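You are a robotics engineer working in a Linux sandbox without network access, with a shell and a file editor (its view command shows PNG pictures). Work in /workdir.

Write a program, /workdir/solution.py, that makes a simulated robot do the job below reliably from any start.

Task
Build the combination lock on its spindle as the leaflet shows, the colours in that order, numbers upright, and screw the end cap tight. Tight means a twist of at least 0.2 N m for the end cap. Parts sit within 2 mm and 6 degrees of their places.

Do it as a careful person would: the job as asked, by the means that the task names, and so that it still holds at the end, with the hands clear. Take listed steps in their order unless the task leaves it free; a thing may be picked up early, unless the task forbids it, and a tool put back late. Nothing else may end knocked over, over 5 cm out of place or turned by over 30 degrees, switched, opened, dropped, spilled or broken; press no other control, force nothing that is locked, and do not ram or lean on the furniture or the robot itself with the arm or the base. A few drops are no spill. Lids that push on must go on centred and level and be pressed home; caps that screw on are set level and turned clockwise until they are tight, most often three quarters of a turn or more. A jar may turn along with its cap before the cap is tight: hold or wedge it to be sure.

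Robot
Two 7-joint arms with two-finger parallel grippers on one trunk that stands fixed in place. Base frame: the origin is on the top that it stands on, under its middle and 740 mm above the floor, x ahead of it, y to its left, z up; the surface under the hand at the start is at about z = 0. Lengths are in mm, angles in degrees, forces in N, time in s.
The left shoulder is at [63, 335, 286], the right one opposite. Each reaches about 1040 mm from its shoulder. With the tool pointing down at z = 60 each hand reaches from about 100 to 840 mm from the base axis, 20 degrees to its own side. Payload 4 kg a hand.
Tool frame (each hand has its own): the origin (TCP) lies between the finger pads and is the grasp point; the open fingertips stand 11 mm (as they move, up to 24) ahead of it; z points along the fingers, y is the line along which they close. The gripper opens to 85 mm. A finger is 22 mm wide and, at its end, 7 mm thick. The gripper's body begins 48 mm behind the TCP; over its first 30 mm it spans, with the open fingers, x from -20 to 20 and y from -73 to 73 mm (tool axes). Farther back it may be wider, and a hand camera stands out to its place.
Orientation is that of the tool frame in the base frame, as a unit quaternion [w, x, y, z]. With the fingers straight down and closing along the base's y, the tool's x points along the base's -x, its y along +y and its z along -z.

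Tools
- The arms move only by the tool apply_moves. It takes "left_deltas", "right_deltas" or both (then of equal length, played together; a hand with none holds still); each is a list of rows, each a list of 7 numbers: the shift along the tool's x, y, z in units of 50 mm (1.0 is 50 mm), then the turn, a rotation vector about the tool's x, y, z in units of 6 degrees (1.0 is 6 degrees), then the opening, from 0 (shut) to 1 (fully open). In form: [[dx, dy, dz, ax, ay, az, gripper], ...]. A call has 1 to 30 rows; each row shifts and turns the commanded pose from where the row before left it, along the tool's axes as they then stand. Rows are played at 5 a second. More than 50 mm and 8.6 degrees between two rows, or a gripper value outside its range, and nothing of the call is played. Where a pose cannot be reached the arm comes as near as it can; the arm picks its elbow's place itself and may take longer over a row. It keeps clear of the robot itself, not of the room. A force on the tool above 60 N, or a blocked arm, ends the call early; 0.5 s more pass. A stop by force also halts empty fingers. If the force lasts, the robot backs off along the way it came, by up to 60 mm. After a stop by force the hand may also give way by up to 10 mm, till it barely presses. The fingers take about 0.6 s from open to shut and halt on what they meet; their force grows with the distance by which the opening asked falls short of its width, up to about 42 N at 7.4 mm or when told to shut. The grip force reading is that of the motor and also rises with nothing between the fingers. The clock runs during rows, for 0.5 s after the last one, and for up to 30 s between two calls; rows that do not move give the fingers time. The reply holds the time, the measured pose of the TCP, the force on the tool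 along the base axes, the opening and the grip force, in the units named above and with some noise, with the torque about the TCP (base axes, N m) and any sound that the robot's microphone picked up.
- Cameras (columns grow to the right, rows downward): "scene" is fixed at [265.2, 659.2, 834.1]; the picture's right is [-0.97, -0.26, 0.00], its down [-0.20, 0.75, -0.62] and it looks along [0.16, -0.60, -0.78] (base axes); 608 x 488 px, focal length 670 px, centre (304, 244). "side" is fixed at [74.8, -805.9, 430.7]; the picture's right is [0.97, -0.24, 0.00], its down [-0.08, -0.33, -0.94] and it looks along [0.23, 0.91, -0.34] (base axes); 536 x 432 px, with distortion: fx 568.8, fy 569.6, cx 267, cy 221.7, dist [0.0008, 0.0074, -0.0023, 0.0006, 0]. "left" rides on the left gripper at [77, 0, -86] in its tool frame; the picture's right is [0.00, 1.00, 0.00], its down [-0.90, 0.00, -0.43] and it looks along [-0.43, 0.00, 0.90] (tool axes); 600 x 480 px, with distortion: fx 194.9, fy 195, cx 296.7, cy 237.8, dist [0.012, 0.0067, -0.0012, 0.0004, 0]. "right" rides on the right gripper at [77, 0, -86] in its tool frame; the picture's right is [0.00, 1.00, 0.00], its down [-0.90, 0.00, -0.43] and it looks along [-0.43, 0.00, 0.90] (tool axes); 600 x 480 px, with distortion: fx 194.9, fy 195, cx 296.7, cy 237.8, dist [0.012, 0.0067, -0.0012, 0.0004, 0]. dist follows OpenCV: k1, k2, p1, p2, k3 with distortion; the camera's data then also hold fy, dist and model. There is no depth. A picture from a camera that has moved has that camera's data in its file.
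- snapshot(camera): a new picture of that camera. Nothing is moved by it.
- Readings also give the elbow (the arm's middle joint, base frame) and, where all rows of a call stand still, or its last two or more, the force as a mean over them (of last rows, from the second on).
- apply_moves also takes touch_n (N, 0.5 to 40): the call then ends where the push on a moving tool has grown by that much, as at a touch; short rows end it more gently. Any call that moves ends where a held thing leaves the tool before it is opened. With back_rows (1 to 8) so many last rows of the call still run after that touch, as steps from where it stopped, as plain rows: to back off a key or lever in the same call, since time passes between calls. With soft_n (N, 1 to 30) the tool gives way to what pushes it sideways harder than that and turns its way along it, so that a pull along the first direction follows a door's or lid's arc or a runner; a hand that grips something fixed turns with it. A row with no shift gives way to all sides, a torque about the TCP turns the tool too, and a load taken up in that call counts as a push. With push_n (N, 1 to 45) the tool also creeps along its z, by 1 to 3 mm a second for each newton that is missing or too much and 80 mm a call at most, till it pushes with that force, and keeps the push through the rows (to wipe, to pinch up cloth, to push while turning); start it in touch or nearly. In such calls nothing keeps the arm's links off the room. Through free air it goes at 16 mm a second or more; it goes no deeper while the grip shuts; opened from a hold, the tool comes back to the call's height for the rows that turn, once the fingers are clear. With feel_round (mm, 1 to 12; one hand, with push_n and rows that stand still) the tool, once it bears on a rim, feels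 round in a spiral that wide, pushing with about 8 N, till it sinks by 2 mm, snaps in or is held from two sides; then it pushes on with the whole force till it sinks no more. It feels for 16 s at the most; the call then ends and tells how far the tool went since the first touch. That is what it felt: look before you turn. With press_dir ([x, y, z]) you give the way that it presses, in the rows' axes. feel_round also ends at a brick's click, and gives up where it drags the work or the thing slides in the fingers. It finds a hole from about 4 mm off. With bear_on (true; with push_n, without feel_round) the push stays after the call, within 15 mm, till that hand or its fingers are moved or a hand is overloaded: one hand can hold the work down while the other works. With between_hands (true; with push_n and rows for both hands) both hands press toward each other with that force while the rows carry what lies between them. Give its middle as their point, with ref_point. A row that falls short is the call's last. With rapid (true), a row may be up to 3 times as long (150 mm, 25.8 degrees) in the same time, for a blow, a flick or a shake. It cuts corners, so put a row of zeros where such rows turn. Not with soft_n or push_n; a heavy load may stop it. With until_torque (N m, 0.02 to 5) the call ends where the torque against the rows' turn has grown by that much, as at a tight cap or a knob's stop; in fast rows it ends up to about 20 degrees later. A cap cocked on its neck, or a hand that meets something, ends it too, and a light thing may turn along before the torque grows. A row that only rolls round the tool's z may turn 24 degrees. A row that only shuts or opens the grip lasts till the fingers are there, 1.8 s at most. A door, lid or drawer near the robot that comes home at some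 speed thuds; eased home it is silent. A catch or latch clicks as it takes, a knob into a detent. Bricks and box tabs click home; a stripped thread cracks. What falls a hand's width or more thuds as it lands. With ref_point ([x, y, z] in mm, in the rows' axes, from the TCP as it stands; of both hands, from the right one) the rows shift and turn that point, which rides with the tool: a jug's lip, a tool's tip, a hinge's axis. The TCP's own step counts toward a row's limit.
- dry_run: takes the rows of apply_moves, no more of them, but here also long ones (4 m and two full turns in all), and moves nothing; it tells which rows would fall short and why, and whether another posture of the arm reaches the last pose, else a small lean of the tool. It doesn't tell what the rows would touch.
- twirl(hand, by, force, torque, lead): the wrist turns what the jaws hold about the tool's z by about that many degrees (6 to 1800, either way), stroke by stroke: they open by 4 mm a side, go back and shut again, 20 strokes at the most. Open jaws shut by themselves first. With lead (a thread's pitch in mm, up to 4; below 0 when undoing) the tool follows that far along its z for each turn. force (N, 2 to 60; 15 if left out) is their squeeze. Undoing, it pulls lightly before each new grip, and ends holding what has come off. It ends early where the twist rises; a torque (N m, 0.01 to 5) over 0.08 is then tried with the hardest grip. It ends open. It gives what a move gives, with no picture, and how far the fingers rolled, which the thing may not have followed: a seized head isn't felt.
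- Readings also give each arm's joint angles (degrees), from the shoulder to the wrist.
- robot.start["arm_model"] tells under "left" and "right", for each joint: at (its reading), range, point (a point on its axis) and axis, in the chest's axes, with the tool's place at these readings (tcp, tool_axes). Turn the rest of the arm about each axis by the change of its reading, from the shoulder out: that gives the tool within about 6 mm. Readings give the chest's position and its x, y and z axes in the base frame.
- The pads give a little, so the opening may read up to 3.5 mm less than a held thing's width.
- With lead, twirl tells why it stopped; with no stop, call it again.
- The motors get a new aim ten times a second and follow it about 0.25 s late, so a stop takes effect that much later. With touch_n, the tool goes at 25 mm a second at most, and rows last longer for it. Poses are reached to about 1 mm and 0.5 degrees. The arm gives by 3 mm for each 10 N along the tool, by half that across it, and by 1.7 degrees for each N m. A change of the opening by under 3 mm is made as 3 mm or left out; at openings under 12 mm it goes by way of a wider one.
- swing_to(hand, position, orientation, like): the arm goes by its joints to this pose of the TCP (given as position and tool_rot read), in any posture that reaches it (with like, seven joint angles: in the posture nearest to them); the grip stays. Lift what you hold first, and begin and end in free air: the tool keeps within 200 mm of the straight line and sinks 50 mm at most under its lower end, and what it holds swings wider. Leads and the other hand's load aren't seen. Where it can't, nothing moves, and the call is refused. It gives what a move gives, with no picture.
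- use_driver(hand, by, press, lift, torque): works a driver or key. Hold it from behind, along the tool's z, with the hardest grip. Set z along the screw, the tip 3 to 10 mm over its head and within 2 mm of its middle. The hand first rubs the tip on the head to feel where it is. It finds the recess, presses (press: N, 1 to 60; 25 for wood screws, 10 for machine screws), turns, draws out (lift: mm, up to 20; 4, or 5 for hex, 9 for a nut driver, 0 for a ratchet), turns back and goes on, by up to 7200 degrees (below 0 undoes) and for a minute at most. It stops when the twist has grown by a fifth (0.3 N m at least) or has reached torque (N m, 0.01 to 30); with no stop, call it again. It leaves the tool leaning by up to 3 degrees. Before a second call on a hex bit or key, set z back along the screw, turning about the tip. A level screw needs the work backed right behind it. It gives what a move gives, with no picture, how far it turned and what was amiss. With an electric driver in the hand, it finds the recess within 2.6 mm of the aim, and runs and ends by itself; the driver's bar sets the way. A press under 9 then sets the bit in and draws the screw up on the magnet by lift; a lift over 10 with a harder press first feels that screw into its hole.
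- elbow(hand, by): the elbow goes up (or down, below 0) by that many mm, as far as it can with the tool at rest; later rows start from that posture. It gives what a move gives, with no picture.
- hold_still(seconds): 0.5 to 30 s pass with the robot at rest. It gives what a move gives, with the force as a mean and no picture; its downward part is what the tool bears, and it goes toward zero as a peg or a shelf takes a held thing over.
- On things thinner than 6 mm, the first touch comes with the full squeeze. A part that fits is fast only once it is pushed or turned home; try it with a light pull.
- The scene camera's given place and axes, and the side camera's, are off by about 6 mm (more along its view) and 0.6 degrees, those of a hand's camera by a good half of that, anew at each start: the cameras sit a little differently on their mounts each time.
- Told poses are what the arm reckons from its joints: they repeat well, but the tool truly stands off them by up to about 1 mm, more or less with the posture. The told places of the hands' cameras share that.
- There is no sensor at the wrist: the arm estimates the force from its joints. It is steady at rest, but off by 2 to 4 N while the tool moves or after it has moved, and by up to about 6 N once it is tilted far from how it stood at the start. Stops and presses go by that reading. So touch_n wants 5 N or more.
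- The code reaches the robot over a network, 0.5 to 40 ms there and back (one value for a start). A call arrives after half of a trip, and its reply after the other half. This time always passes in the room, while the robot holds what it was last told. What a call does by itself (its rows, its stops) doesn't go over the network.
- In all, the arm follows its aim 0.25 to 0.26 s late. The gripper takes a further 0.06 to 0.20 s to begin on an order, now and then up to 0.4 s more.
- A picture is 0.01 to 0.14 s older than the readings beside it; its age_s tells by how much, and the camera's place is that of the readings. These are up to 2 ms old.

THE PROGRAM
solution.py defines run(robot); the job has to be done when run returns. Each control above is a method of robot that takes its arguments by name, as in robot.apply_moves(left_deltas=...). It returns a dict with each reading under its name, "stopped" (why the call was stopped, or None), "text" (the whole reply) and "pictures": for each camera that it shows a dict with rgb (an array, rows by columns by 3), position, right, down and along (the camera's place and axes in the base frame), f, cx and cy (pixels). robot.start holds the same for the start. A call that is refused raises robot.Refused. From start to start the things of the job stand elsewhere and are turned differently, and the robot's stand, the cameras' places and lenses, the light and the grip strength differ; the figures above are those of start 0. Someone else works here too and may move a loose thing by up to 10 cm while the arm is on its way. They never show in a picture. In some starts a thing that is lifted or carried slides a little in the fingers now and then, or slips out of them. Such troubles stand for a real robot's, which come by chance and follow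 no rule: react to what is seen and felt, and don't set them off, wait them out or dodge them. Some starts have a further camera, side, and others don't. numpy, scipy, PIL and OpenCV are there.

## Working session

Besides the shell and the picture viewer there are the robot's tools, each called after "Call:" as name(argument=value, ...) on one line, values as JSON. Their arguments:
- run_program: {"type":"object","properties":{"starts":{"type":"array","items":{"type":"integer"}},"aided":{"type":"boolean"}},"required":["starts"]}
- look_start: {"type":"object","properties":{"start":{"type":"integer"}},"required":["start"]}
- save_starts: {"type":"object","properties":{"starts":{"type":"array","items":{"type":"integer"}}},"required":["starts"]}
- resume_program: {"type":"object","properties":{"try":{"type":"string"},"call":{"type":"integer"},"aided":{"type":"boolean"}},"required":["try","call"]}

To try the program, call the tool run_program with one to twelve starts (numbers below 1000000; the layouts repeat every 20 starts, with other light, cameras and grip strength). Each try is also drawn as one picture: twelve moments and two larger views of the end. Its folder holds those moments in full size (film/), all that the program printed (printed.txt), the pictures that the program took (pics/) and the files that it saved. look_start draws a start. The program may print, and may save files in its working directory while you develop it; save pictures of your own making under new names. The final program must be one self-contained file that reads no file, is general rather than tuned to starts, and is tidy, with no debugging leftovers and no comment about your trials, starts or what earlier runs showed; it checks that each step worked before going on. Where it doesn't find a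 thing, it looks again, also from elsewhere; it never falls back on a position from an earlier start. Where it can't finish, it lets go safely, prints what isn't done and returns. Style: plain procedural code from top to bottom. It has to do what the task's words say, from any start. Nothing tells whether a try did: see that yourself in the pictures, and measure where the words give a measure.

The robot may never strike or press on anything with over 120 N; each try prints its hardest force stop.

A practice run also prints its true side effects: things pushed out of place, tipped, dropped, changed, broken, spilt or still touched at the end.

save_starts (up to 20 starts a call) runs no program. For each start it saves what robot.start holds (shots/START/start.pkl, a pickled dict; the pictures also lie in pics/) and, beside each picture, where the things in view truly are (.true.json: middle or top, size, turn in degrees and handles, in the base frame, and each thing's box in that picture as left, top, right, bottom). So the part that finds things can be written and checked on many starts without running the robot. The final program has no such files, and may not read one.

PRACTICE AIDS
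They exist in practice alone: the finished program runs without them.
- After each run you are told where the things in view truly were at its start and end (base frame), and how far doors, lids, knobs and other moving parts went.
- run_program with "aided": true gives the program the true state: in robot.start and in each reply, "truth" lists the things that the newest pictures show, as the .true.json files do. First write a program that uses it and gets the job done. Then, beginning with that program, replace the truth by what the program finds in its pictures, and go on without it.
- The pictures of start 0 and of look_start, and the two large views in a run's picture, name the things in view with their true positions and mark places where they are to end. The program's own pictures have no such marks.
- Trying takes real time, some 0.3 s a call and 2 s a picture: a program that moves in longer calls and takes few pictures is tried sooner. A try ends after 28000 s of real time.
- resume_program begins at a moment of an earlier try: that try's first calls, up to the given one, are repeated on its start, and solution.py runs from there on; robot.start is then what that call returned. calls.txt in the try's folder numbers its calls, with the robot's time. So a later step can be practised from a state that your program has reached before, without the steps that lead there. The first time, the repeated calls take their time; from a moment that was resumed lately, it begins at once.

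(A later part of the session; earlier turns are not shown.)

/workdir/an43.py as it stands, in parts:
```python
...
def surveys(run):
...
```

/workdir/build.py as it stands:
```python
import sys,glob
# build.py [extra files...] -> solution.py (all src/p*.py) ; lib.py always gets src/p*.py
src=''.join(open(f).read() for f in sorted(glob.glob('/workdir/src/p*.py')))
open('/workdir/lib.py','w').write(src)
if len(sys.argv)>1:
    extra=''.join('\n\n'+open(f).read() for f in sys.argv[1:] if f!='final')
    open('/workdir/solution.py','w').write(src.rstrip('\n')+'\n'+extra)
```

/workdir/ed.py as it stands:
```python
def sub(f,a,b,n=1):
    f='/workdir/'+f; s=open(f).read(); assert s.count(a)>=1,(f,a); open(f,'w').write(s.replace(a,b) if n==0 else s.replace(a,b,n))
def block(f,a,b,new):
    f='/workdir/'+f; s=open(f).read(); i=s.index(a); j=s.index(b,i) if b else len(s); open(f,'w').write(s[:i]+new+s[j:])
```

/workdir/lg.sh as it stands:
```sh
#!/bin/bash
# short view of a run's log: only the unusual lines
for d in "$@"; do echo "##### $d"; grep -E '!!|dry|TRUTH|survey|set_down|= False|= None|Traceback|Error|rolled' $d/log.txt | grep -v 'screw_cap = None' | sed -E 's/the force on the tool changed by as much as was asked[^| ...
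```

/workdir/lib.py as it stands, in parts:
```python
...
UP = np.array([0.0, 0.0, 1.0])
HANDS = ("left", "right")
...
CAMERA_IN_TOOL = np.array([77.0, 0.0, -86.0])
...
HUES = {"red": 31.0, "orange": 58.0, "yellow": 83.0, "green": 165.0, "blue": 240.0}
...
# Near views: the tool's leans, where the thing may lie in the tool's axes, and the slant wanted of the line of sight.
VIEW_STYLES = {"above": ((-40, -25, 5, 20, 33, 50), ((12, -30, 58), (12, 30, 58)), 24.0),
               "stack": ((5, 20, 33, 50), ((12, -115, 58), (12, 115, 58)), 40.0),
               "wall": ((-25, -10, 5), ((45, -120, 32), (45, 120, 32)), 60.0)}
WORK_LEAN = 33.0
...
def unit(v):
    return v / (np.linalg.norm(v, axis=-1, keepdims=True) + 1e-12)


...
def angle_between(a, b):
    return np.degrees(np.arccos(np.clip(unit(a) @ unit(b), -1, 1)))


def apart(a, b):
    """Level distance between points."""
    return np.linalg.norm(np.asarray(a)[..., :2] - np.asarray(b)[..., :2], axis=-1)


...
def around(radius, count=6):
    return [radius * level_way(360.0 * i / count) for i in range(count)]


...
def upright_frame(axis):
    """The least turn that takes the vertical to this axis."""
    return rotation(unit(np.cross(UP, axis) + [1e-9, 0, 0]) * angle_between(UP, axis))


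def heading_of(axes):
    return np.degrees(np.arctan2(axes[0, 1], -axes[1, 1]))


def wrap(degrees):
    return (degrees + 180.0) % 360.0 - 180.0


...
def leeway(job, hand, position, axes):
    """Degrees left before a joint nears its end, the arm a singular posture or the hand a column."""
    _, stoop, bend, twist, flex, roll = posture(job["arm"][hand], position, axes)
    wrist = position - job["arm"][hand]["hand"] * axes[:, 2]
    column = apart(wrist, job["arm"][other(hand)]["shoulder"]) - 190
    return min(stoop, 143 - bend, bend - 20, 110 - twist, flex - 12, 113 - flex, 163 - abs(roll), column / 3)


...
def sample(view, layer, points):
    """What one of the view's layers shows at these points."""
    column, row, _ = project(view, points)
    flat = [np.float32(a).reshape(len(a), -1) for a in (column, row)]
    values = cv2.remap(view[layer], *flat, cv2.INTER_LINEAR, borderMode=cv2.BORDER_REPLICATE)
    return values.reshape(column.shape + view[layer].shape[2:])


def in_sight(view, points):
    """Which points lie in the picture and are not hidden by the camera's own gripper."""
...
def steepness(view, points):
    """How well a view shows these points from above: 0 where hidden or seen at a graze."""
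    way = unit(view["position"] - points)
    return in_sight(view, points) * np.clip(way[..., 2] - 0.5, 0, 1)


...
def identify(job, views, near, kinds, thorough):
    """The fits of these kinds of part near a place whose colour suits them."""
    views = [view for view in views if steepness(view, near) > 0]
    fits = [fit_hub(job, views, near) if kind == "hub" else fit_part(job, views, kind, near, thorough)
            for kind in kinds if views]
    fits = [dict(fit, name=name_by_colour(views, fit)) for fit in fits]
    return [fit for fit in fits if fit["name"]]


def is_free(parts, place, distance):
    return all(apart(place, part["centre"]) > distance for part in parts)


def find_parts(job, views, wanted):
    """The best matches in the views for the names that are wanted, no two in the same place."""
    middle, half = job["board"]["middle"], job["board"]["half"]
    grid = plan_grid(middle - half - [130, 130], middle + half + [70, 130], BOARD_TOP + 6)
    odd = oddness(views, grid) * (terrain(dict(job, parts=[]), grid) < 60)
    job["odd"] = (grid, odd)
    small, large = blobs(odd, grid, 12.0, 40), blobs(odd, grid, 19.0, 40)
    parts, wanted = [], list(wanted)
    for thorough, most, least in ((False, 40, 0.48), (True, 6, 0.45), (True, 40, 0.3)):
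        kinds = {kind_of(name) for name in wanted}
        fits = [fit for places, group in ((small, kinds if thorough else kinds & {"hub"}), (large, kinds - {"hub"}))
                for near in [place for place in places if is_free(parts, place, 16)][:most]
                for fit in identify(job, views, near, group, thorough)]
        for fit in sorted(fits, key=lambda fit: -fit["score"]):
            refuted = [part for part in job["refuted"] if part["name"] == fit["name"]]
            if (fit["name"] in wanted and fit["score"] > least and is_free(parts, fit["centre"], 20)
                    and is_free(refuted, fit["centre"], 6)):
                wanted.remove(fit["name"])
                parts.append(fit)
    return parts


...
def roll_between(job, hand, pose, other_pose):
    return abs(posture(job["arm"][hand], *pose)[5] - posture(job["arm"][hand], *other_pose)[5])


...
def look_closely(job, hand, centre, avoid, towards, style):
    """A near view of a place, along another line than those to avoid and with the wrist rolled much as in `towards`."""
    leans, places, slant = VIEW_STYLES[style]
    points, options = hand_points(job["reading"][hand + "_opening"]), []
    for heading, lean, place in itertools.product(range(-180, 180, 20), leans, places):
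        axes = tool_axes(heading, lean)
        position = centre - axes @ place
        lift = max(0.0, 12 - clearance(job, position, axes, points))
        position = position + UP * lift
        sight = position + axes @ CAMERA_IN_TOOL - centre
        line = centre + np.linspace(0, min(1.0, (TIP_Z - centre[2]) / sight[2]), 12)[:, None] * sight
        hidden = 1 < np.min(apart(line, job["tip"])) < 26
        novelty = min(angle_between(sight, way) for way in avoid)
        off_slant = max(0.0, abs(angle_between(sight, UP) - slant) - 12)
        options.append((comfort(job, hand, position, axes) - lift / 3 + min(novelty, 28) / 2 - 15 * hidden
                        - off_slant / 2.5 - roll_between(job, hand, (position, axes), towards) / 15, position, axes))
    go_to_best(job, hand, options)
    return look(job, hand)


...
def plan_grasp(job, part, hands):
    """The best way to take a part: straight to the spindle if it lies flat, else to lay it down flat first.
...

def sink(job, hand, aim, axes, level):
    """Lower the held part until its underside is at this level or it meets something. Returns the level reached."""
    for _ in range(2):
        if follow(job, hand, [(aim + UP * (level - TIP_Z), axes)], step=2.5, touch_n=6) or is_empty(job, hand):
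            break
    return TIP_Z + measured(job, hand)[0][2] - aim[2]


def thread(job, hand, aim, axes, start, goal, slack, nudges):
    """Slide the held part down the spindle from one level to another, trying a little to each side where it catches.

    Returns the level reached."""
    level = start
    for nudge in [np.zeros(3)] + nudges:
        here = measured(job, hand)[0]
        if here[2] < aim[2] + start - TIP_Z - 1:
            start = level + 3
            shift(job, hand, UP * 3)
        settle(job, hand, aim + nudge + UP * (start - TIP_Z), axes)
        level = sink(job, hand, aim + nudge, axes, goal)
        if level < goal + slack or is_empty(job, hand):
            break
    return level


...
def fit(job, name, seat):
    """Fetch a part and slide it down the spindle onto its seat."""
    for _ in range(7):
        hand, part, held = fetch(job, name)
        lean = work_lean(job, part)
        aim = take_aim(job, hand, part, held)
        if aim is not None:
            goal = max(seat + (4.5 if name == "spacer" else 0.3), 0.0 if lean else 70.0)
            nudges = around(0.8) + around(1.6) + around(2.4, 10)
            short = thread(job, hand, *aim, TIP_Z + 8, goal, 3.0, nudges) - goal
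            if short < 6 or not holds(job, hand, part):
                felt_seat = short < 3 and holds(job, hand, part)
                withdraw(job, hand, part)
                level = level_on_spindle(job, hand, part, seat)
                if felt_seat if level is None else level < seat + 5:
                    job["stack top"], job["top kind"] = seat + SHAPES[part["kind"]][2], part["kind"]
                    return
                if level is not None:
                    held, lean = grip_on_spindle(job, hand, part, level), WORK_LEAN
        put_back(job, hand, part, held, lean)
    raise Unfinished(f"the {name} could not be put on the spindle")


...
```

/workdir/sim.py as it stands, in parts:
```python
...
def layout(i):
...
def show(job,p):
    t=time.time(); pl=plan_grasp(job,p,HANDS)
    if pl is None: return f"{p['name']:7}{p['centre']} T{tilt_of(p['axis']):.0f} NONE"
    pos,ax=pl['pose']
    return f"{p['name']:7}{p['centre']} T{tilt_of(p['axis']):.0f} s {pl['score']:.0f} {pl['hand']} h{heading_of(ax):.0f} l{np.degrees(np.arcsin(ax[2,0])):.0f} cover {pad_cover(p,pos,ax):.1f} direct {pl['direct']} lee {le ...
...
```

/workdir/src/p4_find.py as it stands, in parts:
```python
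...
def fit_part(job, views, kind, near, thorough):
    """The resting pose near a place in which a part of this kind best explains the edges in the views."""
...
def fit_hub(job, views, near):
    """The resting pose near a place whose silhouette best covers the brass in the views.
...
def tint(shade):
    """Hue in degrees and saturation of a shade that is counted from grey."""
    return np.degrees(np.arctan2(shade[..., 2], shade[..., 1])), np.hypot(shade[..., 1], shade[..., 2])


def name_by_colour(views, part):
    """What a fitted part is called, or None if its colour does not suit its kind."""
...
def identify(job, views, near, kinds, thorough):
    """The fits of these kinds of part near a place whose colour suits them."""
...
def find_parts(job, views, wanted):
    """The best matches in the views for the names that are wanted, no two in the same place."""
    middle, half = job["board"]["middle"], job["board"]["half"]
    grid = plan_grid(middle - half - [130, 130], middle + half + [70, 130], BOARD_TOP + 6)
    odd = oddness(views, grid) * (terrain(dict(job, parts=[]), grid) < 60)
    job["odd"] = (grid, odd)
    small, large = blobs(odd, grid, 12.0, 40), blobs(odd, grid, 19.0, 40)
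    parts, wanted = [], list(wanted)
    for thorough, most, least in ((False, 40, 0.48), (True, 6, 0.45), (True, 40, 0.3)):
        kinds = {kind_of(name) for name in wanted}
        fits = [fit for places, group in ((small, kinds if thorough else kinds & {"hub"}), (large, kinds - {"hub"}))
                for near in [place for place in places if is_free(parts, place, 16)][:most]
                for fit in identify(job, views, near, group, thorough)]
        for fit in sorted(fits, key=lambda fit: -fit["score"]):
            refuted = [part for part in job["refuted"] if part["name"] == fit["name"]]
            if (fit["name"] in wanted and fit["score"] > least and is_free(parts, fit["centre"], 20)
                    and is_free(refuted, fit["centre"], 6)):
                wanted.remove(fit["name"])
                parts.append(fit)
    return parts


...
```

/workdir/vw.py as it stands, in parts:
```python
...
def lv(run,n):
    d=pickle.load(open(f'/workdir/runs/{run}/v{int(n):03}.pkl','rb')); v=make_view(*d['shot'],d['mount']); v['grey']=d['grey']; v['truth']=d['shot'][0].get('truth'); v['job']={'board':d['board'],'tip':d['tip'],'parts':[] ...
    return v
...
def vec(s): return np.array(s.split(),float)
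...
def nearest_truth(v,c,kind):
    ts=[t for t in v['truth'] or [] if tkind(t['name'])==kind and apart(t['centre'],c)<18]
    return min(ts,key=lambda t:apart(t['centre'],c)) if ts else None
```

View /workdir/v/a.png

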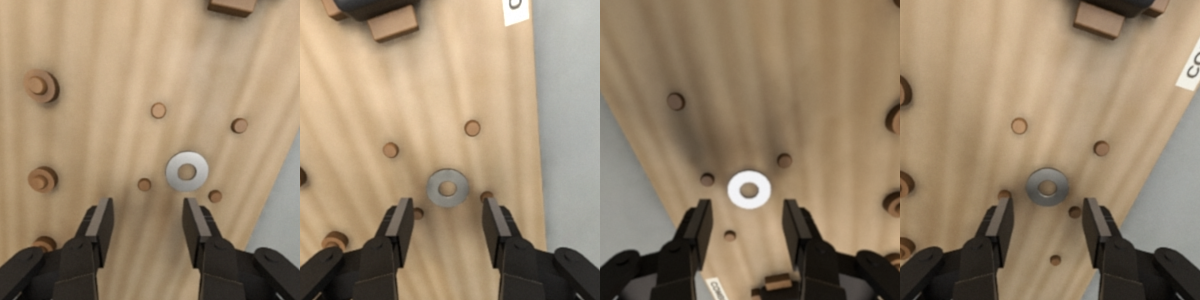

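```bash
cd /workdir; cp -r src src_018; cat > e1.py <<'E'
from ed import *
sub('src/p1_head.py','''"above": ((-40, -25, 5, 20, 33, 50), ((12, -30, 58), (12, 30, 58)), 24.0),''','''"above": ((-40, -25, 5, 20, 33, 50), [(12, y, 58) for y in (-95, -30, 30, 95)], 24.0),''')
sub('src/p1_head.py','''((12, -115, 58), (12, 115, 58))''','''[(12, y, 58) for y in (-115, 115)]''')
sub('src/p1_head.py','''((45, -120, 32), (45, 120, 32))''','''[(45, y, 32) for y in (-120, 120)]''')
sub('src/p5_look.py','''                        - off_slant / 2.5 - roll_between(job, hand, (position, axes), towards) / 15, position, axes))''',
'''                        - off_slant / 2.5 - (off_slant / 10) ** 2 - abs(place[1]) / 15
                        - roll_between(job, hand, (position, axes), towards) / 15, position, axes))''')
sub('src/p4_find.py','''    views = [view for view in views if steepness(view, near) > 0]
    fits''','''    views = [view for view in views if steepness(view, near) > 0] or [view for view in views if in_sight(view, near)]
    fits''')
sub('src/p4_find.py','''        for fit in sorted(fits, key=lambda fit: -fit["score"]):
            refuted = [part for part in job["refuted"] if part["name"] == fit["name"]]
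            if (fit["name"] in wanted and fit["score"] > least and is_free(parts, fit["centre"], 20)
                    and is_free(refuted, fit["centre"], 6)):
''','''        for fit in fits:
            fit["score"] -= 0.15 * sum(part["name"] == fit["name"] and apart(part["centre"], fit["centre"]) < 10
                                       for part in job["refuted"])
        for fit in sorted(fits, key=lambda fit: -fit["score"]):
            if fit["name"] in wanted and fit["score"] > least and is_free(parts, fit["centre"], 20):
''')
sub('src/p7_build.py','''def sink(job, hand, aim, axes, level):
    """Lower the held part until its underside is at this level or it meets something. Returns the level reached."""
    for _ in range(2):
''','''def sink(job, hand, aim, axes, level, pushes):
    """Lower the held part until its underside is at this level or it meets something. Returns the level reached."""
    for _ in range(pushes):
''')
sub('src/p7_build.py','''def thread(job, hand, aim, axes, start, goal, slack, nudges):''','''def thread(job, hand, part, aim, axes, start, goal, slack, nudges):''')
sub('src/p7_build.py','''    level = start
    for nudge''','''    level, pushes = start, 1 if part["kind"] == "spacer" else 2  # a second push could tip a thin part in the fingers
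    for nudge''')
sub('src/p7_build.py','sink(job, hand, aim + nudge, axes, goal)','sink(job, hand, aim + nudge, axes, goal, pushes)')
sub('src/p7_build.py','= thread(job, hand, ','= thread(job, hand, part, ',0)
E
python3 e1.py; python3 build.py; cat > an48.py <<'E'
from sim import *
import lib
job=layout(3)
p=next(p for p in job['parts'] if p['name']=='green'); print(show(job,p))
pl=plan_grasp(job,p,HANDS)
def gtb(job,hand,options):
    o=sorted(options,key=lambda o:-o[0]); job['o']=o[0]
    for s,pos,ax in o[:3]:
        sight=pos+ax@CAMERA_IN_TOOL-p['centre']
        print('  ',hand,round(s,1),pos,'h',round(heading_of(ax)),'l',round(np.degrees(np.arcsin(ax[2,0]))),'slant',round(angle_between(sight,UP)),'d',round(np.linalg.norm(sight)),'lee',round(leeway(job,hand,pos,ax)))
lib.go_to_best=gtb; lib.look=lambda job,hand: {'position':job['o'][1]+job['o'][2]@CAMERA_IN_TOOL}
for p in [p]+job['parts'][:3]:
  pl=plan_grasp(job,p,HANDS); print(p['name'],p['centre'])
  job['reading']=dict(job['reading'],left_opening=50,right_opening=50)
  for hand in [pl['hand']]:
    t=time.time(); f=lib.look_closely(job,hand,p['centre'],[UP],pl['pose'],'above'); print(time.time()-t)
    lib.look_closely(job,hand,p['centre'],[UP,f['position']-p['centre']],pl['pose'],'above')
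E
python3 an48.py
```

```text
green  [ 149. -293.   11.] T20 s 31 right h-0 l-40 cover 11.5 direct False lee 8 room 199 ll -60 t 0.2
green [ 149. -293.   11.]
   right 4.1 [ 185.66 -311.58   63.14] h 20 l -40 slant 65 d 161 lee 13
   right 4.1 [ 165.13 -255.2    63.14] h 20 l -40 slant 65 d 161 lee 13
   right 4.1 [ 151.23 -251.96   63.14] h 40 l -40 slant 65 d 161 lee 12
0.36443471908569336
   right 4.1 [ 151.23 -251.96   63.14] h 40 l -40 slant 65 d 161 lee 12
   right 3.4 [ 189.03 -283.67   63.14] h 60 l -40 slant 65 d 161 lee 11
   right 1.5 [ 137.06 -253.67   63.14] h 60 l -40 slant 65 d 161 lee 9
hub [174. 186.  15.]
   right 23.1 [233.23 175.46  43.09] h 140 l 50 slant 28 d 161 lee 17
   right 22.6 [233.26 196.36  45.65] h 160 l 50 slant 27 d 163 lee 25
   right 22.0 [212.74 139.97  45.65] h 160 l 50 slant 27 d 163 lee 17
0.36065030097961426
   right 20.8 [200.24 163.63  71.73] h -160 l 5 slant 22 d 161 lee 13
   right 19.6 [205.11  91.    65.4 ] h -180 l 20 slant 31 d 184 lee 27
   right 19.5 [191.01 156.    71.73] h -180 l 5 slant 22 d 161 lee 15
blue [175.   0.  15.]
   right 20.2 [140.51  -0.27  71.73] h -60 l 5 slant 22 d 161 lee 19
   right 18.0 [248.77  62.23  71.73] h -60 l 5 slant 36 d 184 lee 31
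   right 17.8 [148.76 -22.37  71.73] h -20 l 5 slant 22 d 161 lee 15
0.3575005531311035
   right 18.0 [248.77  62.23  71.73] h -60 l 5 slant 36 d 184 lee 31
   right 17.5 [169.28  34.01  71.73] h -20 l 5 slant 22 d 161 lee 21
   right 17.0 [223.03  83.71  71.73] h -40 l 5 slant 36 d 184 lee 27
spacer [345. 209.  19.]
   left 20.4 [350.72 243.01  75.73] h -160 l 5 slant 22 d 161 lee 12
   left 19.9 [371.24 186.63  75.73] h -160 l 5 slant 22 d 161 lee 20
   left 19.3 [338.75 242.91  75.73] h -140 l 5 slant 22 d 161 lee 13
0.35646557807922363
   left 19.6 [371.24 186.63  75.73] h -160 l 5 slant 22 d 161 lee 20
   left 19.0 [406.73 130.37  69.4 ] h -160 l 20 slant 31 d 184 lee 13
   left 19.0 [362.01 114.    75.73] h -180 l 5 slant 36 d 184 lee 13
```

```bash
cd /workdir; cat > e1.py <<'E'
from ed import *
sub('src/p1_head.py','''"above": ((-40, -25, 5, 20, 33, 50), [(12, y, 58) for y in (-95, -30, 30, 95)], 24.0),''','''"above": ((-40, -25, 5, 20, 33, 50), [(x, y, 58) for x in (12, 80) for y in (-30, 30)], 24.0),''')
sub('src/p5_look.py','''abs(place[1]) / 15''','''place[0] / 20''')
E
python3 e1.py; python3 build.py; python3 an48.py
```

```text
green  [ 149. -293.   11.] T20 s 31 right h-0 l-40 cover 11.5 direct False lee 8 room 199 ll -60 t 0.2
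green [ 149. -293.   11.]
   right 8.7 [ 174.38 -321.85  106.85] h 80 l -40 slant 40 d 147 lee 1
   right 7.8 [ 149.9  -254.59  106.85] h -40 l -40 slant 40 d 147 lee 0
   right 5.5 [ 185.66 -311.58   63.14] h 20 l -40 slant 65 d 161 lee 13
0.38017988204956055
   right 7.8 [ 149.9  -254.59  106.85] h -40 l -40 slant 40 d 147 lee 0
   right 5.5 [ 185.66 -311.58   63.14] h 20 l -40 slant 65 d 161 lee 13
   right 5.5 [ 165.13 -255.2    63.14] h 20 l -40 slant 65 d 161 lee 13
hub [174. 186.  15.]
   right 24.5 [233.23 175.46  43.09] h 140 l 50 slant 28 d 161 lee 17
   right 24.0 [233.26 196.36  45.65] h 160 l 50 slant 27 d 163 lee 25
   right 23.4 [212.74 139.97  45.65] h 160 l 50 slant 27 d 163 lee 17
0.3759489059448242
   right 22.2 [200.24 163.63  71.73] h -160 l 5 slant 22 d 161 lee 13
   right 20.9 [191.01 156.    71.73] h -180 l 5 slant 22 d 161 lee 15
   right 19.6 [179.72 151.99  71.73] h 160 l 5 slant 22 d 161 lee 16
blue [175.   0.  15.]
   right 21.6 [140.51  -0.27  71.73] h -60 l 5 slant 22 d 161 lee 19
   right 19.2 [148.76 -22.37  71.73] h -20 l 5 slant 22 d 161 lee 15
   right 18.9 [169.28  34.01  71.73] h -20 l 5 slant 22 d 161 lee 21
0.38541674613952637
   right 18.9 [169.28  34.01  71.73] h -20 l 5 slant 22 d 161 lee 21
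   right 17.8 [157.99  30.    71.73] h 0 l 5 slant 22 d 161 lee 18
   right 16.5 [148.76  22.37  71.73] h 20 l 5 slant 22 d 161 lee 14
spacer [345. 209.  19.]
   left 21.8 [350.72 243.01  75.73] h -160 l 5 slant 22 d 161 lee 12
   left 21.3 [371.24 186.63  75.73] h -160 l 5 slant 22 d 161 lee 20
   left 20.7 [338.75 242.91  75.73] h -140 l 5 slant 22 d 161 lee 13
0.39276790618896484
   left 21.0 [371.24 186.63  75.73] h -160 l 5 slant 22 d 161 lee 20
   left 20.2 [377.31 196.95  75.73] h -140 l 5 slant 22 d 161 lee 21
   left 19.2 [379.49 208.73  75.73] h -120 l 5 slant 22 d 161 lee 19
```

```bash
cd /workdir; cat > e1.py <<'E'
from ed import *
sub('src/p4_find.py','''    views = [view for view in views if steepness(view, near) > 0] or [view for view in views if in_sight(view, near)]
    fits''','''    views = [view for view in views if in_sight(view, near)]
    fits''')
sub('src/p4_find.py','''identify(job, views, near, group, thorough)]''','''identify(job, [view for view in views if steepness(view, near)], near, group, thorough)]''')
E
python3 e1.py; python3 build.py; cat an41.py | head -20; cat > an49.py <<'E'
from an43 import *
import os
def alike(views,part):
    # share of the halo with the ring's own hue
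    out=[]
    for view in views:
        halo=part['centre']+np.array(around(26.,16))@upright_frame(unit(view['position']-part['centre'])).T
        hue,sat=tint(sample(view,'shades',halo)-view['grey'])
        out+=list(((np.abs(wrap(hue-HUES[part['name']]))<18)&(sat>0.5))[in_sight(view,halo)])
    return np.mean(out)
R={}
for run in sorted(r for r in os.listdir('runs') if r>='012' and os.path.exists(f'runs/{r}/log.txt')):
    L=open(f'runs/{run}/log.txt').read()
    for m in re.finditer(r'identify  \(view(\d+), view(\d+)\) \[(.*?)\] \(ring\) True = \(<(\w+) \[(.*?)\] tilt (\d+) s ([\d.]+)',L):
        vs=[lv(run,m[1]),lv(run,m[2])]; p={'centre':vec(m[5]),'name':m[4]}
        t=nearest_truth(vs[0],p['centre'],'ring')
        R.setdefault((m[4],t is not None),[]).append((round(alike(vs,p),2),float(m[7])))
    S=surveys(run)
    for k,m in enumerate(re.finditer(r'mounts.*\n(.*)',L)):
        if k>=len(S): break
        vs=[lv(run,n) for n in S[k]]
        for q in re.finditer(r'<(red|green|blue|yellow|orange) \[(.*?)\] tilt (\d+) s ([\d.]+)',m[1]):
            p={'centre':vec(q[2]),'name':q[1]}; ok=any(nearest_truth(v,p['centre'],'ring') for v in vs)
            R.setdefault(('S'+q[1],ok),[]).append((round(alike([v for v in vs if steepness(v,p['centre'])],p),2),float(q[4])))
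for k,v in sorted(R.items()): print(k,len(v),[tuple(map(float,x)) for x in sorted(v)[::-1][:(5 if k[1] else 20)]],'min score',min(s for _,s in v))
E
python3 an49.py
```

```text
from vw import *
def cases(runs,cond):
    for run in runs:
        for a,b,c,kind,l in examines(run):
            vs=[lv(run,a),lv(run,b)]; t=nearest_truth(vs[1],c,kind)
            if t and cond(t,kind): yield run,vs,c,kind,t
RUNS17=['017_start13','017_start16','017_start12']
def over(v,p):
    im=overlay(v,p,34,3,part_outline(p['kind'])); _,A=crop(v,p['centre'],34,3)
    u,w,_=project(v,np.array([p['centre'],p['centre']+25*p['axis']])); q=[(int(a*3+A[0,2]),int(b*3+A[1,2])) for a,b in zip(u,w)]
    if p['kind']=='cap': cv2.arrowedLine(im,*q,(255,0,255),1)
    return im
if __name__=='__main__':
    ims=[]
    for run,vs,c,kind,t in cases(RUNS17,lambda t,k:t['tilt']>60 and (t['tilt']<120 or k=='cap')):
        t0=time.time(); p=fit_part(vs[0]['job'],vs,kind,c,True); e=p['centre']-t['centre']
        print(run,vs[0]['n'],kind,t['tilt'],'s %.2f'%p['score'],e,'T%.0f'%angle_between(UP,p['axis']),'%.1fs'%(time.time()-t0))
        for v in vs: ims.append(lab(over(v,p),f"{run[9:]}:{v['n']} {kind} T{t['tilt']} s{p['score']:.2f}"))
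    grid(ims[:56],8)
('Sblue', False) 4 [(0.0, 0.88), (0.0, 0.86), (0.0, 0.84), (0.0, 0.7)] min score 0.7
('Sblue', True) 41 [(0.0, 0.88), (0.0, 0.86), (0.0, 0.85), (0.0, 0.84), (0.0, 0.83)] min score 0.59
('Sgreen', False) 18 [(0.5, 0.52), (0.5, 0.52), (0.5, 0.5), (0.42, 0.45), (0.41, 0.46), (0.38, 0.47), (0.31, 0.45), (0.31, 0.45), (0.27, 0.48), (0.22, 0.46), (0.19, 0.47), (0.19, 0.46), (0.19, 0.46), (0.19, 0.45), (0.15, 0.47), (0.12, 0.47), (0.0, 0.72), (0.0, 0.68)] min score 0.45
('Sgreen', True) 48 [(0.0, 0.89), (0.0, 0.85), (0.0, 0.85), (0.0, 0.84), (0.0, 0.84)] min score 0.51
('Sorange', True) 69 [(0.02, 0.76), (0.02, 0.66), (0.02, 0.63), (0.0, 0.82), (0.0, 0.82)] min score 0.45
('Sred', False) 2 [(0.0, 0.59), (0.0, 0.53)] min score 0.53
('Sred', True) 47 [(0.0, 0.87), (0.0, 0.86), (0.0, 0.83), (0.0, 0.82), (0.0, 0.8)] min score 0.52
('Syellow', False) 4 [(0.0, 0.85), (0.0, 0.79), (0.0, 0.78), (0.0, 0.73)] min score 0.73
('Syellow', True) 43 [(0.0, 0.85), (0.0, 0.83), (0.0, 0.82), (0.0, 0.82), (0.0, 0.82)] min score 0.49
('blue', True) 31 [(0.0, 0.85), (0.0, 0.78), (0.0, 0.77), (0.0, 0.76), (0.0, 0.76)] min score 0.59
('green', False) 4 [(0.56, 0.31), (0.52, 0.29), (0.3, 0.33), (0.28, 0.3)] min score 0.29
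('green', True) 25 [(0.0, 0.76), (0.0, 0.75), (0.0, 0.75), (0.0, 0.74), (0.0, 0.74)] min score 0.52
('orange', True) 25 [(0.0, 0.84), (0.0, 0.82), (0.0, 0.76), (0.0, 0.74), (0.0, 0.74)] min score 0.58
('red', True) 48 [(0.3, 0.19), (0.03, 0.22), (0.0, 0.79), (0.0, 0.78), (0.0, 0.77)] min score 0.19
('yellow', False) 1 [(0.11, 0.13)] min score 0.13
('yellow', True) 36 [(0.18, 0.23), (0.18, 0.2), (0.0, 0.8), (0.0, 0.78), (0.0, 0.75)] min score 0.2
```

```bash
cd /workdir; cat > e1.py <<'E'
from ed import *
block('src/p4_find.py','def identify(','def is_free','''def spill(views, part):
    """How much of what lies round a ring has its colour too, as round a patch of some larger thing."""
    if part["kind"] != "ring":
        return 0.0
    alike = []
    for view in views:
        halo = part["centre"] + np.array(around(26.0, 16)) @ upright_frame(unit(view["position"] - part["centre"])).T
        hue, saturation = tint(sample(view, "shades", halo) - view["grey"])
        alike.append((np.abs(wrap(hue - HUES[part["name"]])) < 18) & (saturation > 0.5) & in_sight(view, halo))
    return np.mean(alike)


def identify(job, views, near, kinds, thorough):
    """The fits of these kinds of part near a place whose colour suits them."""
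    views = [view for view in views if in_sight(view, near)]
    fits = [fit_hub(job, views, near) if kind == "hub" else fit_part(job, views, kind, near, thorough)
            for kind in kinds if views]
    fits = [dict(fit, name=name_by_colour(views, fit)) for fit in fits]
    return [dict(fit, score=fit["score"] - spill(views, fit)) for fit in fits if fit["name"]]


''')
E
python3 e1.py; python3 build.py t_main.py
```

```text
(no output)
```

Call:
run_program(starts=[23,33,34,35,36,37], aided=true)

```text
start 23: the program ran to its end; ended at 1120 s after 858 calls; force stops 0; side effects: none; picture: runs/019_start23/film.png
truly, at the start (base frame, mm): code hub middle [174.0, 186.0, 15.0], turned 75.0 degrees; blue number ring middle [175.0, 0.0, 15.0], turned -53.0 degrees; spacer ring middle [345.0, 210.0, 19.0], turned -90.0 degrees; code hub middle [285.0, -22.0, 15.0], turned 18.0 degrees; yellow number ring middle [310.0, -306.0, 15.0], turned -14.0 degrees; spacer ring middle [345.0, 142.0, 19.0], turned -90.0 degrees; code hub middle [169.0, 87.0, 15.0], turned 173.0 degrees; red number ring middle [380.0, -277.0, 15.0], turned 12.0 degrees; spacer ring middle [345.0, 74.0, 19.0], turned -90.0 degrees; code hub middle [240.0, 176.0, 15.0], turned -179.0 degrees; green number ring middle [149.0, -293.0, 11.0], turned -121.0 degrees; spacer ring middle [345.0, 6.0, 19.0], turned -90.0 degrees; code hub middle [231.0, 251.0, 15.0], turned 87.0 degrees; orange number ring middle [205.0, -217.0, 15.0], turned -90.0 degrees; reset collar middle [377.0, -51.0, 15.0], turned -16.0 degrees; end cap middle [326.0, -230.0, 19.0], turned 90.0 degrees
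truly, at the end (base frame, mm): code hub middle [235.0, -30.0, 80.0], turned 103.0 degrees; blue number ring middle [234.0, -30.0, 49.0], turned -48.0 degrees; spacer ring middle [234.0, -30.0, 104.0], turned -151.0 degrees; code hub middle [235.0, -30.0, 49.0], turned 3.0 degrees; yellow number ring middle [235.0, -29.0, 65.0], turned -28.0 degrees; spacer ring middle [235.0, -30.0, 88.0], turned -130.0 degrees; code hub middle [234.0, -30.0, 65.0], turned 174.0 degrees; red number ring middle [234.0, -29.0, 80.0], turned 58.0 degrees; spacer ring middle [234.0, -30.0, 57.0], turned -133.0 degrees; code hub middle [234.0, -30.0, 96.0], turned -134.0 degrees; green number ring middle [233.0, -30.0, 96.0], turned 165.0 degrees; spacer ring middle [234.0, -30.0, 73.0], turned -141.0 degrees; code hub middle [234.0, -30.0, 111.0], turned 114.0 degrees; orange number ring middle [234.0, -31.0, 111.0], turned -91.0 degrees; reset collar middle [235.0, -30.0, 123.0], turned 28.0 degrees; end cap middle [235.0, -30.0, 138.0], turned 104.0 degrees
sim 1120.1 cpu 106 pics 107 calls 858

start 33: the program ran to its end; ended at 1118 s after 872 calls; force stops 0; side effects: none; picture: runs/019_start33/film.png
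truly, at the start (base frame, mm): code hub middle [331.0, -174.0, 15.0], turned 72.0 degrees; blue number ring middle [363.0, -317.0, 15.0], turned -65.0 degrees; spacer ring middle [395.0, 159.0, 19.0], turned -90.0 degrees; code hub middle [221.0, 246.0, 6.0], turned -149.0 degrees; yellow number ring middle [233.0, -375.0, 15.0], turned -176.0 degrees; spacer ring middle [395.0, 91.0, 19.0], turned -90.0 degrees; code hub middle [428.0, 222.0, 15.0], turned 60.0 degrees; red number ring middle [200.0, -117.0, 12.0], turned 89.0 degrees; spacer ring middle [395.0, 23.0, 19.0], turned -90.0 degrees; code hub middle [304.0, -23.0, 15.0], turned 92.0 degrees; green number ring middle [311.0, -237.0, 15.0], turned 88.0 degrees; spacer ring middle [395.0, -45.0, 19.0], turned -90.0 degrees; code hub middle [320.0, 241.0, 6.0], turned -120.0 degrees; orange number ring middle [216.0, -232.0, 15.0], turned -178.0 degrees; reset collar middle [447.0, -295.0, 15.0], turned 57.0 degrees; end cap middle [372.0, -255.0, 19.0], turned 38.0 degrees
truly, at the end (base frame, mm): code hub middle [285.0, -79.0, 80.0], turned 76.0 degrees; blue number ring middle [285.0, -79.0, 49.0], turned -30.0 degrees; spacer ring middle [285.0, -80.0, 57.0], turned -159.0 degrees; code hub middle [285.0, -80.0, 111.0], turned -132.0 degrees; yellow number ring middle [285.0, -80.0, 64.0], turned -95.0 degrees; spacer ring middle [285.0, -80.0, 73.0], turned -167.0 degrees; code hub middle [285.0, -80.0, 49.0], turned -110.0 degrees; red number ring middle [286.0, -80.0, 80.0], turned 35.0 degrees; spacer ring middle [285.0, -79.0, 104.0], turned -167.0 degrees; code hub middle [285.0, -79.0, 65.0], turned 31.0 degrees; green number ring middle [285.0, -78.0, 96.0], turned 83.0 degrees; spacer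 ring middle [286.0, -79.0, 88.0], turned -51.0 degrees; code hub middle [285.0, -79.0, 96.0], turned 149.0 degrees; orange number ring middle [284.0, -79.0, 111.0], turned -179.0 degrees; reset collar middle [285.0, -79.0, 123.0], turned 106.0 degrees; end cap middle [286.0, -79.0, 138.0], turned 44.0 degrees
sim 1118.5 cpu 110 pics 112 calls 872

start 34: the program ran to its end; ended at 1141 s after 904 calls; force stops 0; side effects: none; picture: runs/019_start34/film.png
truly, at the start (base frame, mm): code hub middle [236.0, 28.0, 15.0], turned -77.0 degrees; blue number ring middle [391.0, -367.0, 15.0], turned 124.0 degrees; spacer ring middle [395.0, 109.0, 19.0], turned -90.0 degrees; code hub middle [217.0, 83.0, 15.0], turned 113.0 degrees; yellow number ring middle [197.0, -263.0, 11.0], turned 168.0 degrees; spacer ring middle [395.0, 41.0, 19.0], turned -90.0 degrees; code hub middle [195.0, 159.0, 6.0], turned 34.0 degrees; red number ring middle [225.0, -176.0, 15.0], turned -113.0 degrees; spacer ring middle [395.0, -27.0, 19.0], turned -90.0 degrees; code hub middle [195.0, -107.0, 6.0], turned -85.0 degrees; green number ring middle [283.0, -390.0, 15.0], turned -165.0 degrees; spacer ring middle [395.0, -95.0, 19.0], turned -90.0 degrees; code hub middle [320.0, 197.0, 6.0], turned -16.0 degrees; orange number ring middle [367.0, -431.0, 15.0], turned -66.0 degrees; reset collar middle [465.0, -112.0, 14.0], turned -14.0 degrees; end cap middle [423.0, -224.0, 19.0], turned -73.0 degrees
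truly, at the end (base frame, mm): code hub middle [285.0, -130.0, 49.0], turned -90.0 degrees; blue number ring middle [285.0, -129.0, 49.0], turned 175.0 degrees; spacer ring middle [285.0, -130.0, 57.0], turned -165.0 degrees; code hub middle [285.0, -130.0, 80.0], turned 131.0 degrees; yellow number ring middle [284.0, -130.0, 65.0], turned -170.0 degrees; spacer ring middle [285.0, -130.0, 88.0], turned -118.0 degrees; code hub middle [286.0, -130.0, 65.0], turned -50.0 degrees; red number ring middle [284.0, -131.0, 80.0], turned -109.0 degrees; spacer ring middle [286.0, -130.0, 104.0], turned -54.0 degrees; code hub middle [285.0, -130.0, 111.0], turned -87.0 degrees; green number ring middle [285.0, -130.0, 96.0], turned -115.0 degrees; spacer ring middle [286.0, -130.0, 73.0], turned -43.0 degrees; code hub middle [285.0, -130.0, 96.0], turned -102.0 degrees; orange number ring middle [286.0, -130.0, 111.0], turned 1.0 degrees; reset collar middle [285.0, -130.0, 123.0], turned -37.0 degrees; end cap middle [286.0, -131.0, 138.0], turned -64.0 degrees
sim 1141.3 cpu 136 pics 121 calls 904

start 35: the program ran to its end; ended at 962 s after 767 calls; force stops 0; side effects: none; picture: runs/019_start35/film.png
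truly, at the start (base frame, mm): code hub middle [221.0, -272.0, 15.0], turned -163.0 degrees; blue number ring middle [269.0, -260.0, 15.0], turned 101.0 degrees; spacer ring middle [395.0, 209.0, 19.0], turned -90.0 degrees; code hub middle [222.0, 74.0, 15.0], turned -83.0 degrees; yellow number ring middle [402.0, -310.0, 15.0], turned -111.0 degrees; spacer ring middle [395.0, 141.0, 19.0], turned -90.0 degrees; code hub middle [308.0, 212.0, 15.0], turned -52.0 degrees; red number ring middle [205.0, -72.0, 13.0], turned -67.0 degrees; spacer ring middle [395.0, 73.0, 19.0], turned -90.0 degrees; code hub middle [309.0, 39.0, 15.0], turned 2.0 degrees; green number ring middle [333.0, -284.0, 15.0], turned -83.0 degrees; spacer ring middle [395.0, 5.0, 19.0], turned -90.0 degrees; code hub middle [231.0, 198.0, 15.0], turned -47.0 degrees; orange number ring middle [201.0, -213.0, 12.0], turned -91.0 degrees; reset collar middle [426.0, -72.0, 15.0], turned -70.0 degrees; end cap middle [438.0, -230.0, 19.0], turned 105.0 degrees
truly, at the end (base frame, mm): code hub middle [285.0, -31.0, 111.0], turned -160.0 degrees; blue number ring middle [285.0, -29.0, 49.0], turned 97.0 degrees; spacer ring middle [285.0, -30.0, 88.0], turned -141.0 degrees; code hub middle [285.0, -31.0, 65.0], turned -68.0 degrees; yellow number ring middle [286.0, -30.0, 65.0], turned -55.0 degrees; spacer ring middle [285.0, -30.0, 57.0], turned -146.0 degrees; code hub middle [285.0, -30.0, 96.0], turned -94.0 degrees; red number ring middle [285.0, -31.0, 80.0], turned -99.0 degrees; spacer ring middle [285.0, -30.0, 73.0], turned -158.0 degrees; code hub middle [285.0, -30.0, 49.0], turned -42.0 degrees; green number ring middle [285.0, -30.0, 96.0], turned -42.0 degrees; spacer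 ring middle [286.0, -30.0, 104.0], turned -54.0 degrees; code hub middle [286.0, -30.0, 80.0], turned -46.0 degrees; orange number ring middle [286.0, -31.0, 111.0], turned -52.0 degrees; reset collar middle [286.0, -30.0, 123.0], turned -1.0 degrees; end cap middle [285.0, -30.0, 138.0], turned 123.0 degrees
sim 961.9 cpu 73 pics 100 calls 767

start 36: the program ran to its end; ended at 2427 s after 1763 calls; force stops 0; side effects: none; picture: runs/019_start36/film.png
truly, at the start (base frame, mm): code hub middle [239.0, -199.0, 15.0], turned -164.0 degrees; blue number ring middle [327.0, -317.0, 15.0], turned -90.0 degrees; spacer ring middle [395.0, 110.0, 19.0], turned -90.0 degrees; code hub middle [302.0, -37.0, 15.0], turned -16.0 degrees; yellow number ring middle [372.0, -401.0, 15.0], turned -121.0 degrees; spacer ring middle [395.0, 42.0, 19.0], turned -90.0 degrees; code hub middle [450.0, 98.0, 15.0], turned 152.0 degrees; red number ring middle [255.0, -245.0, 15.0], turned -90.0 degrees; spacer ring middle [395.0, -26.0, 19.0], turned -90.0 degrees; code hub middle [211.0, 66.0, 15.0], turned 161.0 degrees; green number ring middle [202.0, -121.0, 12.0], turned -177.0 degrees; spacer ring middle [395.0, -94.0, 19.0], turned -90.0 degrees; code hub middle [217.0, 142.0, 15.0], turned 137.0 degrees; orange number ring middle [205.0, -380.0, 13.0], turned -6.0 degrees; reset collar middle [445.0, -165.0, 15.0], turned 142.0 degrees; end cap middle [342.0, -119.0, 19.0], turned 49.0 degrees
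truly, at the end (base frame, mm): code hub middle [239.0, -199.0, 15.0], turned -164.0 degrees; blue number ring middle [284.0, -132.0, 49.0], turned -70.0 degrees; spacer ring middle [284.0, -131.0, 57.0], turned -168.0 degrees; code hub middle [285.0, -131.0, 80.0], turned -10.0 degrees; yellow number ring middle [285.0, -132.0, 64.0], turned -69.0 degrees; spacer ring middle [284.0, -131.0, 88.0], turned -135.0 degrees; code hub middle [285.0, -131.0, 65.0], turned 62.0 degrees; red number ring middle [283.0, -132.0, 80.0], turned -85.0 degrees; spacer ring middle [284.0, -131.0, 72.0], turned -176.0 degrees; code hub middle [284.0, -130.0, 49.0], turned 168.0 degrees; green number ring middle [283.0, -130.0, 96.0], turned -176.0 degrees; spacer ring middle [352.0, -137.0, 23.0], turned 55.0 degrees; code hub middle [284.0, -130.0, 96.0], turned 154.0 degrees; orange number ring middle [205.0, -380.0, 13.0], turned -6.0 degrees; reset collar middle [445.0, -166.0, 15.0], turned 142.0 degrees; end cap middle [342.0, -120.0, 19.0], turned 49.0 degrees
Not done: the spacer could not be found or picked up. Still to fit: spacer, hub, orange, collar, cap.
sim 2427.1 cpu 1774 pics 264 calls 1763

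start 37: the program ran to its end; ended at 1417 s after 1152 calls; force stops 0; side effects: none; picture: runs/019_start37/film.png
truly, at the start (base frame, mm): code hub middle [195.0, -182.0, 6.0], turned -13.0 degrees; blue number ring middle [211.0, -264.0, 15.0], turned -141.0 degrees; spacer ring middle [395.0, 109.0, 19.0], turned -90.0 degrees; code hub middle [246.0, 71.0, 15.0], turned 14.0 degrees; yellow number ring middle [207.0, -375.0, 14.0], turned -139.0 degrees; spacer ring middle [395.0, 41.0, 19.0], turned -90.0 degrees; code hub middle [477.0, 134.0, 11.0], turned -133.0 degrees; red number ring middle [301.0, -379.0, 15.0], turned -8.0 degrees; spacer ring middle [395.0, -27.0, 19.0], turned -90.0 degrees; code hub middle [314.0, 192.0, 6.0], turned 133.0 degrees; green number ring middle [196.0, -20.0, 11.0], turned -83.0 degrees; spacer ring middle [395.0, -95.0, 19.0], turned -90.0 degrees; code hub middle [213.0, 162.0, 15.0], turned -101.0 degrees; orange number ring middle [378.0, -393.0, 15.0], turned 27.0 degrees; reset collar middle [337.0, 73.0, 15.0], turned -164.0 degrees; end cap middle [452.0, -244.0, 19.0], turned 49.0 degrees
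truly, at the end (base frame, mm): code hub middle [285.0, -130.0, 111.0], turned -5.0 degrees; blue number ring middle [285.0, -131.0, 49.0], turned -139.0 degrees; spacer ring middle [284.0, -130.0, 57.0], turned -149.0 degrees; code hub middle [285.0, -130.0, 49.0], turned 34.0 degrees; yellow number ring middle [285.0, -131.0, 65.0], turned -97.0 degrees; spacer ring middle [285.0, -130.0, 88.0], turned -165.0 degrees; code hub middle [285.0, -130.0, 96.0], turned -140.0 degrees; red number ring middle [286.0, -131.0, 80.0], turned 37.0 degrees; spacer ring middle [285.0, -131.0, 104.0], turned -80.0 degrees; code hub middle [285.0, -130.0, 80.0], turned 44.0 degrees; green number ring middle [285.0, -131.0, 96.0], turned -110.0 degrees; spacer ring middle [285.0, -131.0, 72.0], turned -107.0 degrees; code hub middle [285.0, -131.0, 65.0], turned -82.0 degrees; orange number ring middle [286.0, -130.0, 111.0], turned 76.0 degrees; reset collar middle [285.0, -130.0, 123.0], turned 150.0 degrees; end cap middle [285.0, -129.0, 138.0], turned 90.0 degrees
sim 1416.6 cpu 143 pics 132 calls 1152
```

```bash
cd /workdir; ./lg.sh runs/019_start36 | grep -v is_upside_down | head -60
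```

```text
##### runs/019_start36
   0.0 survey (call 0)
   7.5 !! call 2 swing_to right:  | [ 429.8 -560.2  350.2] F [0.5, -1.6, 1.4] open 85.1 
 316.1   !! call 251 right: the held thing left the tool; the commanded pose is now the mea | [ 315.4 -175.6  191.4] F [1.6, -0.7, 0.6] open 4.3 thud
 316.1   travel  right [ 310.1  -151.85  179.78] h140/l33 = False
 316.1 < take_aim = None
 318.0   survey (call 253)
 322.2   TRUTH new yellow number ring [327.0, -224.0, 18.0] tilt 9
 353.1 < put_back = None
 401.6 TRUTH new yellow number ring [387.0, -226.0, 15.0] tilt 0
 403.3 examine  right <yellow [ 328.2 -224.5   15.8] tilt 0 s 0.59> ([ 331.58 -227.86   39.06], h135/l33) = False
 403.3 survey (call 310)
 543.4   !! call 413 right: the held thing left the tool; the commanded pose is now the meas | [ 383.3 -106.2  195.4] F [2.1, -0.5, 0.0] open 0.0 thud
 543.4   travel  right [ 307.3  -148.93  174.12] h140/l33 = False
 543.4 < take_aim = None
 545.2   survey (call 415)
 548.0   TRUTH new spacer ring [379.0, -60.0, 11.0] tilt 0
 577.0 < put_back = None
 635.8 < take = None
 666.9   !! call 505 left: the held thing left the tool; the commanded pose is now the measu | [396.   47.   67.9] F [-0.7, 1.0, 1.1] open 0.0 
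 669.3 < take = None
 702.0   !! call 539 right: the held thing left the tool; the commanded pose is now the meas | [395.3 -29.7  66.9] F [1.3, -0.1, -1.2] open 0.0 
 704.5 < take = None
 721.1   !! call 560 right: touch | [379.6 -59.7  38.4] F [0.7, 0.2, 2.5] open 46.4 
 723.1 < take = None
 763.0   !! call 600 left: touch | [ 289.8 -130.5  145.4] F [-1.2, 0.8, 2.1] open 33.1 
 767.1   !! call 605 left: touch | [ 291.  -130.8  146.3] F [-2.7, 0.5, 2.6] open 33.1 
 826.2   !! call 654 right: touch | [ 288.1 -134.   156. ] F [0.8, -0.7, 0.0] open 21.6 
 966.3   !! call 772 right: touch | [ 287.6 -134.7  156.9] F [2.1, 0.0, -0.7] open 22.0 
 970.2   !! call 773 right: touch | [ 288.3 -134.8  119.3] F [3.2, 1.1, 1.4] open 22.0 
1015.3 > set_down  left <green [ 202.5 -121.2   12.1] tilt 22 s 0.71> [ 1.84 -0.   20.33] 13.89
1024.1 < set_down = None
1027.1 TRUTH new green number ring [298.0, 66.0, 15.0] tilt 0
1071.4   !! call 865 left: touch | [380.  -60.4  38.5] F [-0.5, 0.2, 2.7] open 46.1 
1073.4 < take = None
1109.5   !! call 900 right: the held thing left the tool; the commanded pose is now the meas | [ 348.9 -133.5  175.2] F [2.4, 1.5, -0.1] open 0.0 thud
1109.5   travel  right [ 329.08 -182.76  173.6 ] h130/l0 = False
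1109.5 < take_aim = None
1111.5   survey (call 902)
1115.2   TRUTH new spacer ring [352.0, -137.0, 23.0] tilt 132
1145.4 < put_back = None
1199.2 < take = None
1236.9 < take = None
1278.4 < take = None
1290.1 !! call 1024 swing_to right:  | [ 429.6 -559.4  349.8] F [3.1, 0.7, 1.0] open 46.4 
1318.1 < take = None
1348.9 < take = None
1386.6 < take = None
1393.5 examine  right <spacer [ 217.6 -130.9   24. ] tilt 88 s 0.32> ([ 213.68 -125.76   43.26], h127/l-24) = False
1393.5 survey (call 1110)
1475.2 examine  left <spacer [ 226.9 -138.1   23.6] tilt 86 s 0.50> ([ 218.47 -137.4    40.91], h-4/l48) = False
1475.2 survey (call 1158)
1572.5 examine  right <spacer [ 420.9 -494.8   10.2] tilt 46 s 0.53> ([ 421.22 -486.04   31.15], h-92/l32) = False
1572.5 survey (call 1220)
1657.3 examine  left <spacer [223.8 -99.7  21.5] tilt 52 s 0.47> ([220.23 -99.74  40.8 ], h-180/l-24) = False
1657.3 survey (call 1273)
1754.9 examine  left <spacer [ 220.2 -168.2   18.5] tilt 54 s 0.43> ([ 220.23 -168.17   35.3 ], h-166/l0) = False
1754.9 survey (call 1336)
1842.8 examine  left <spacer [225.8 -86.6  23.6] tilt 85 s 0.43> ([222.27 -86.71  42.88], h-178/l-24) = False
1842.8 survey (call 1391)
```

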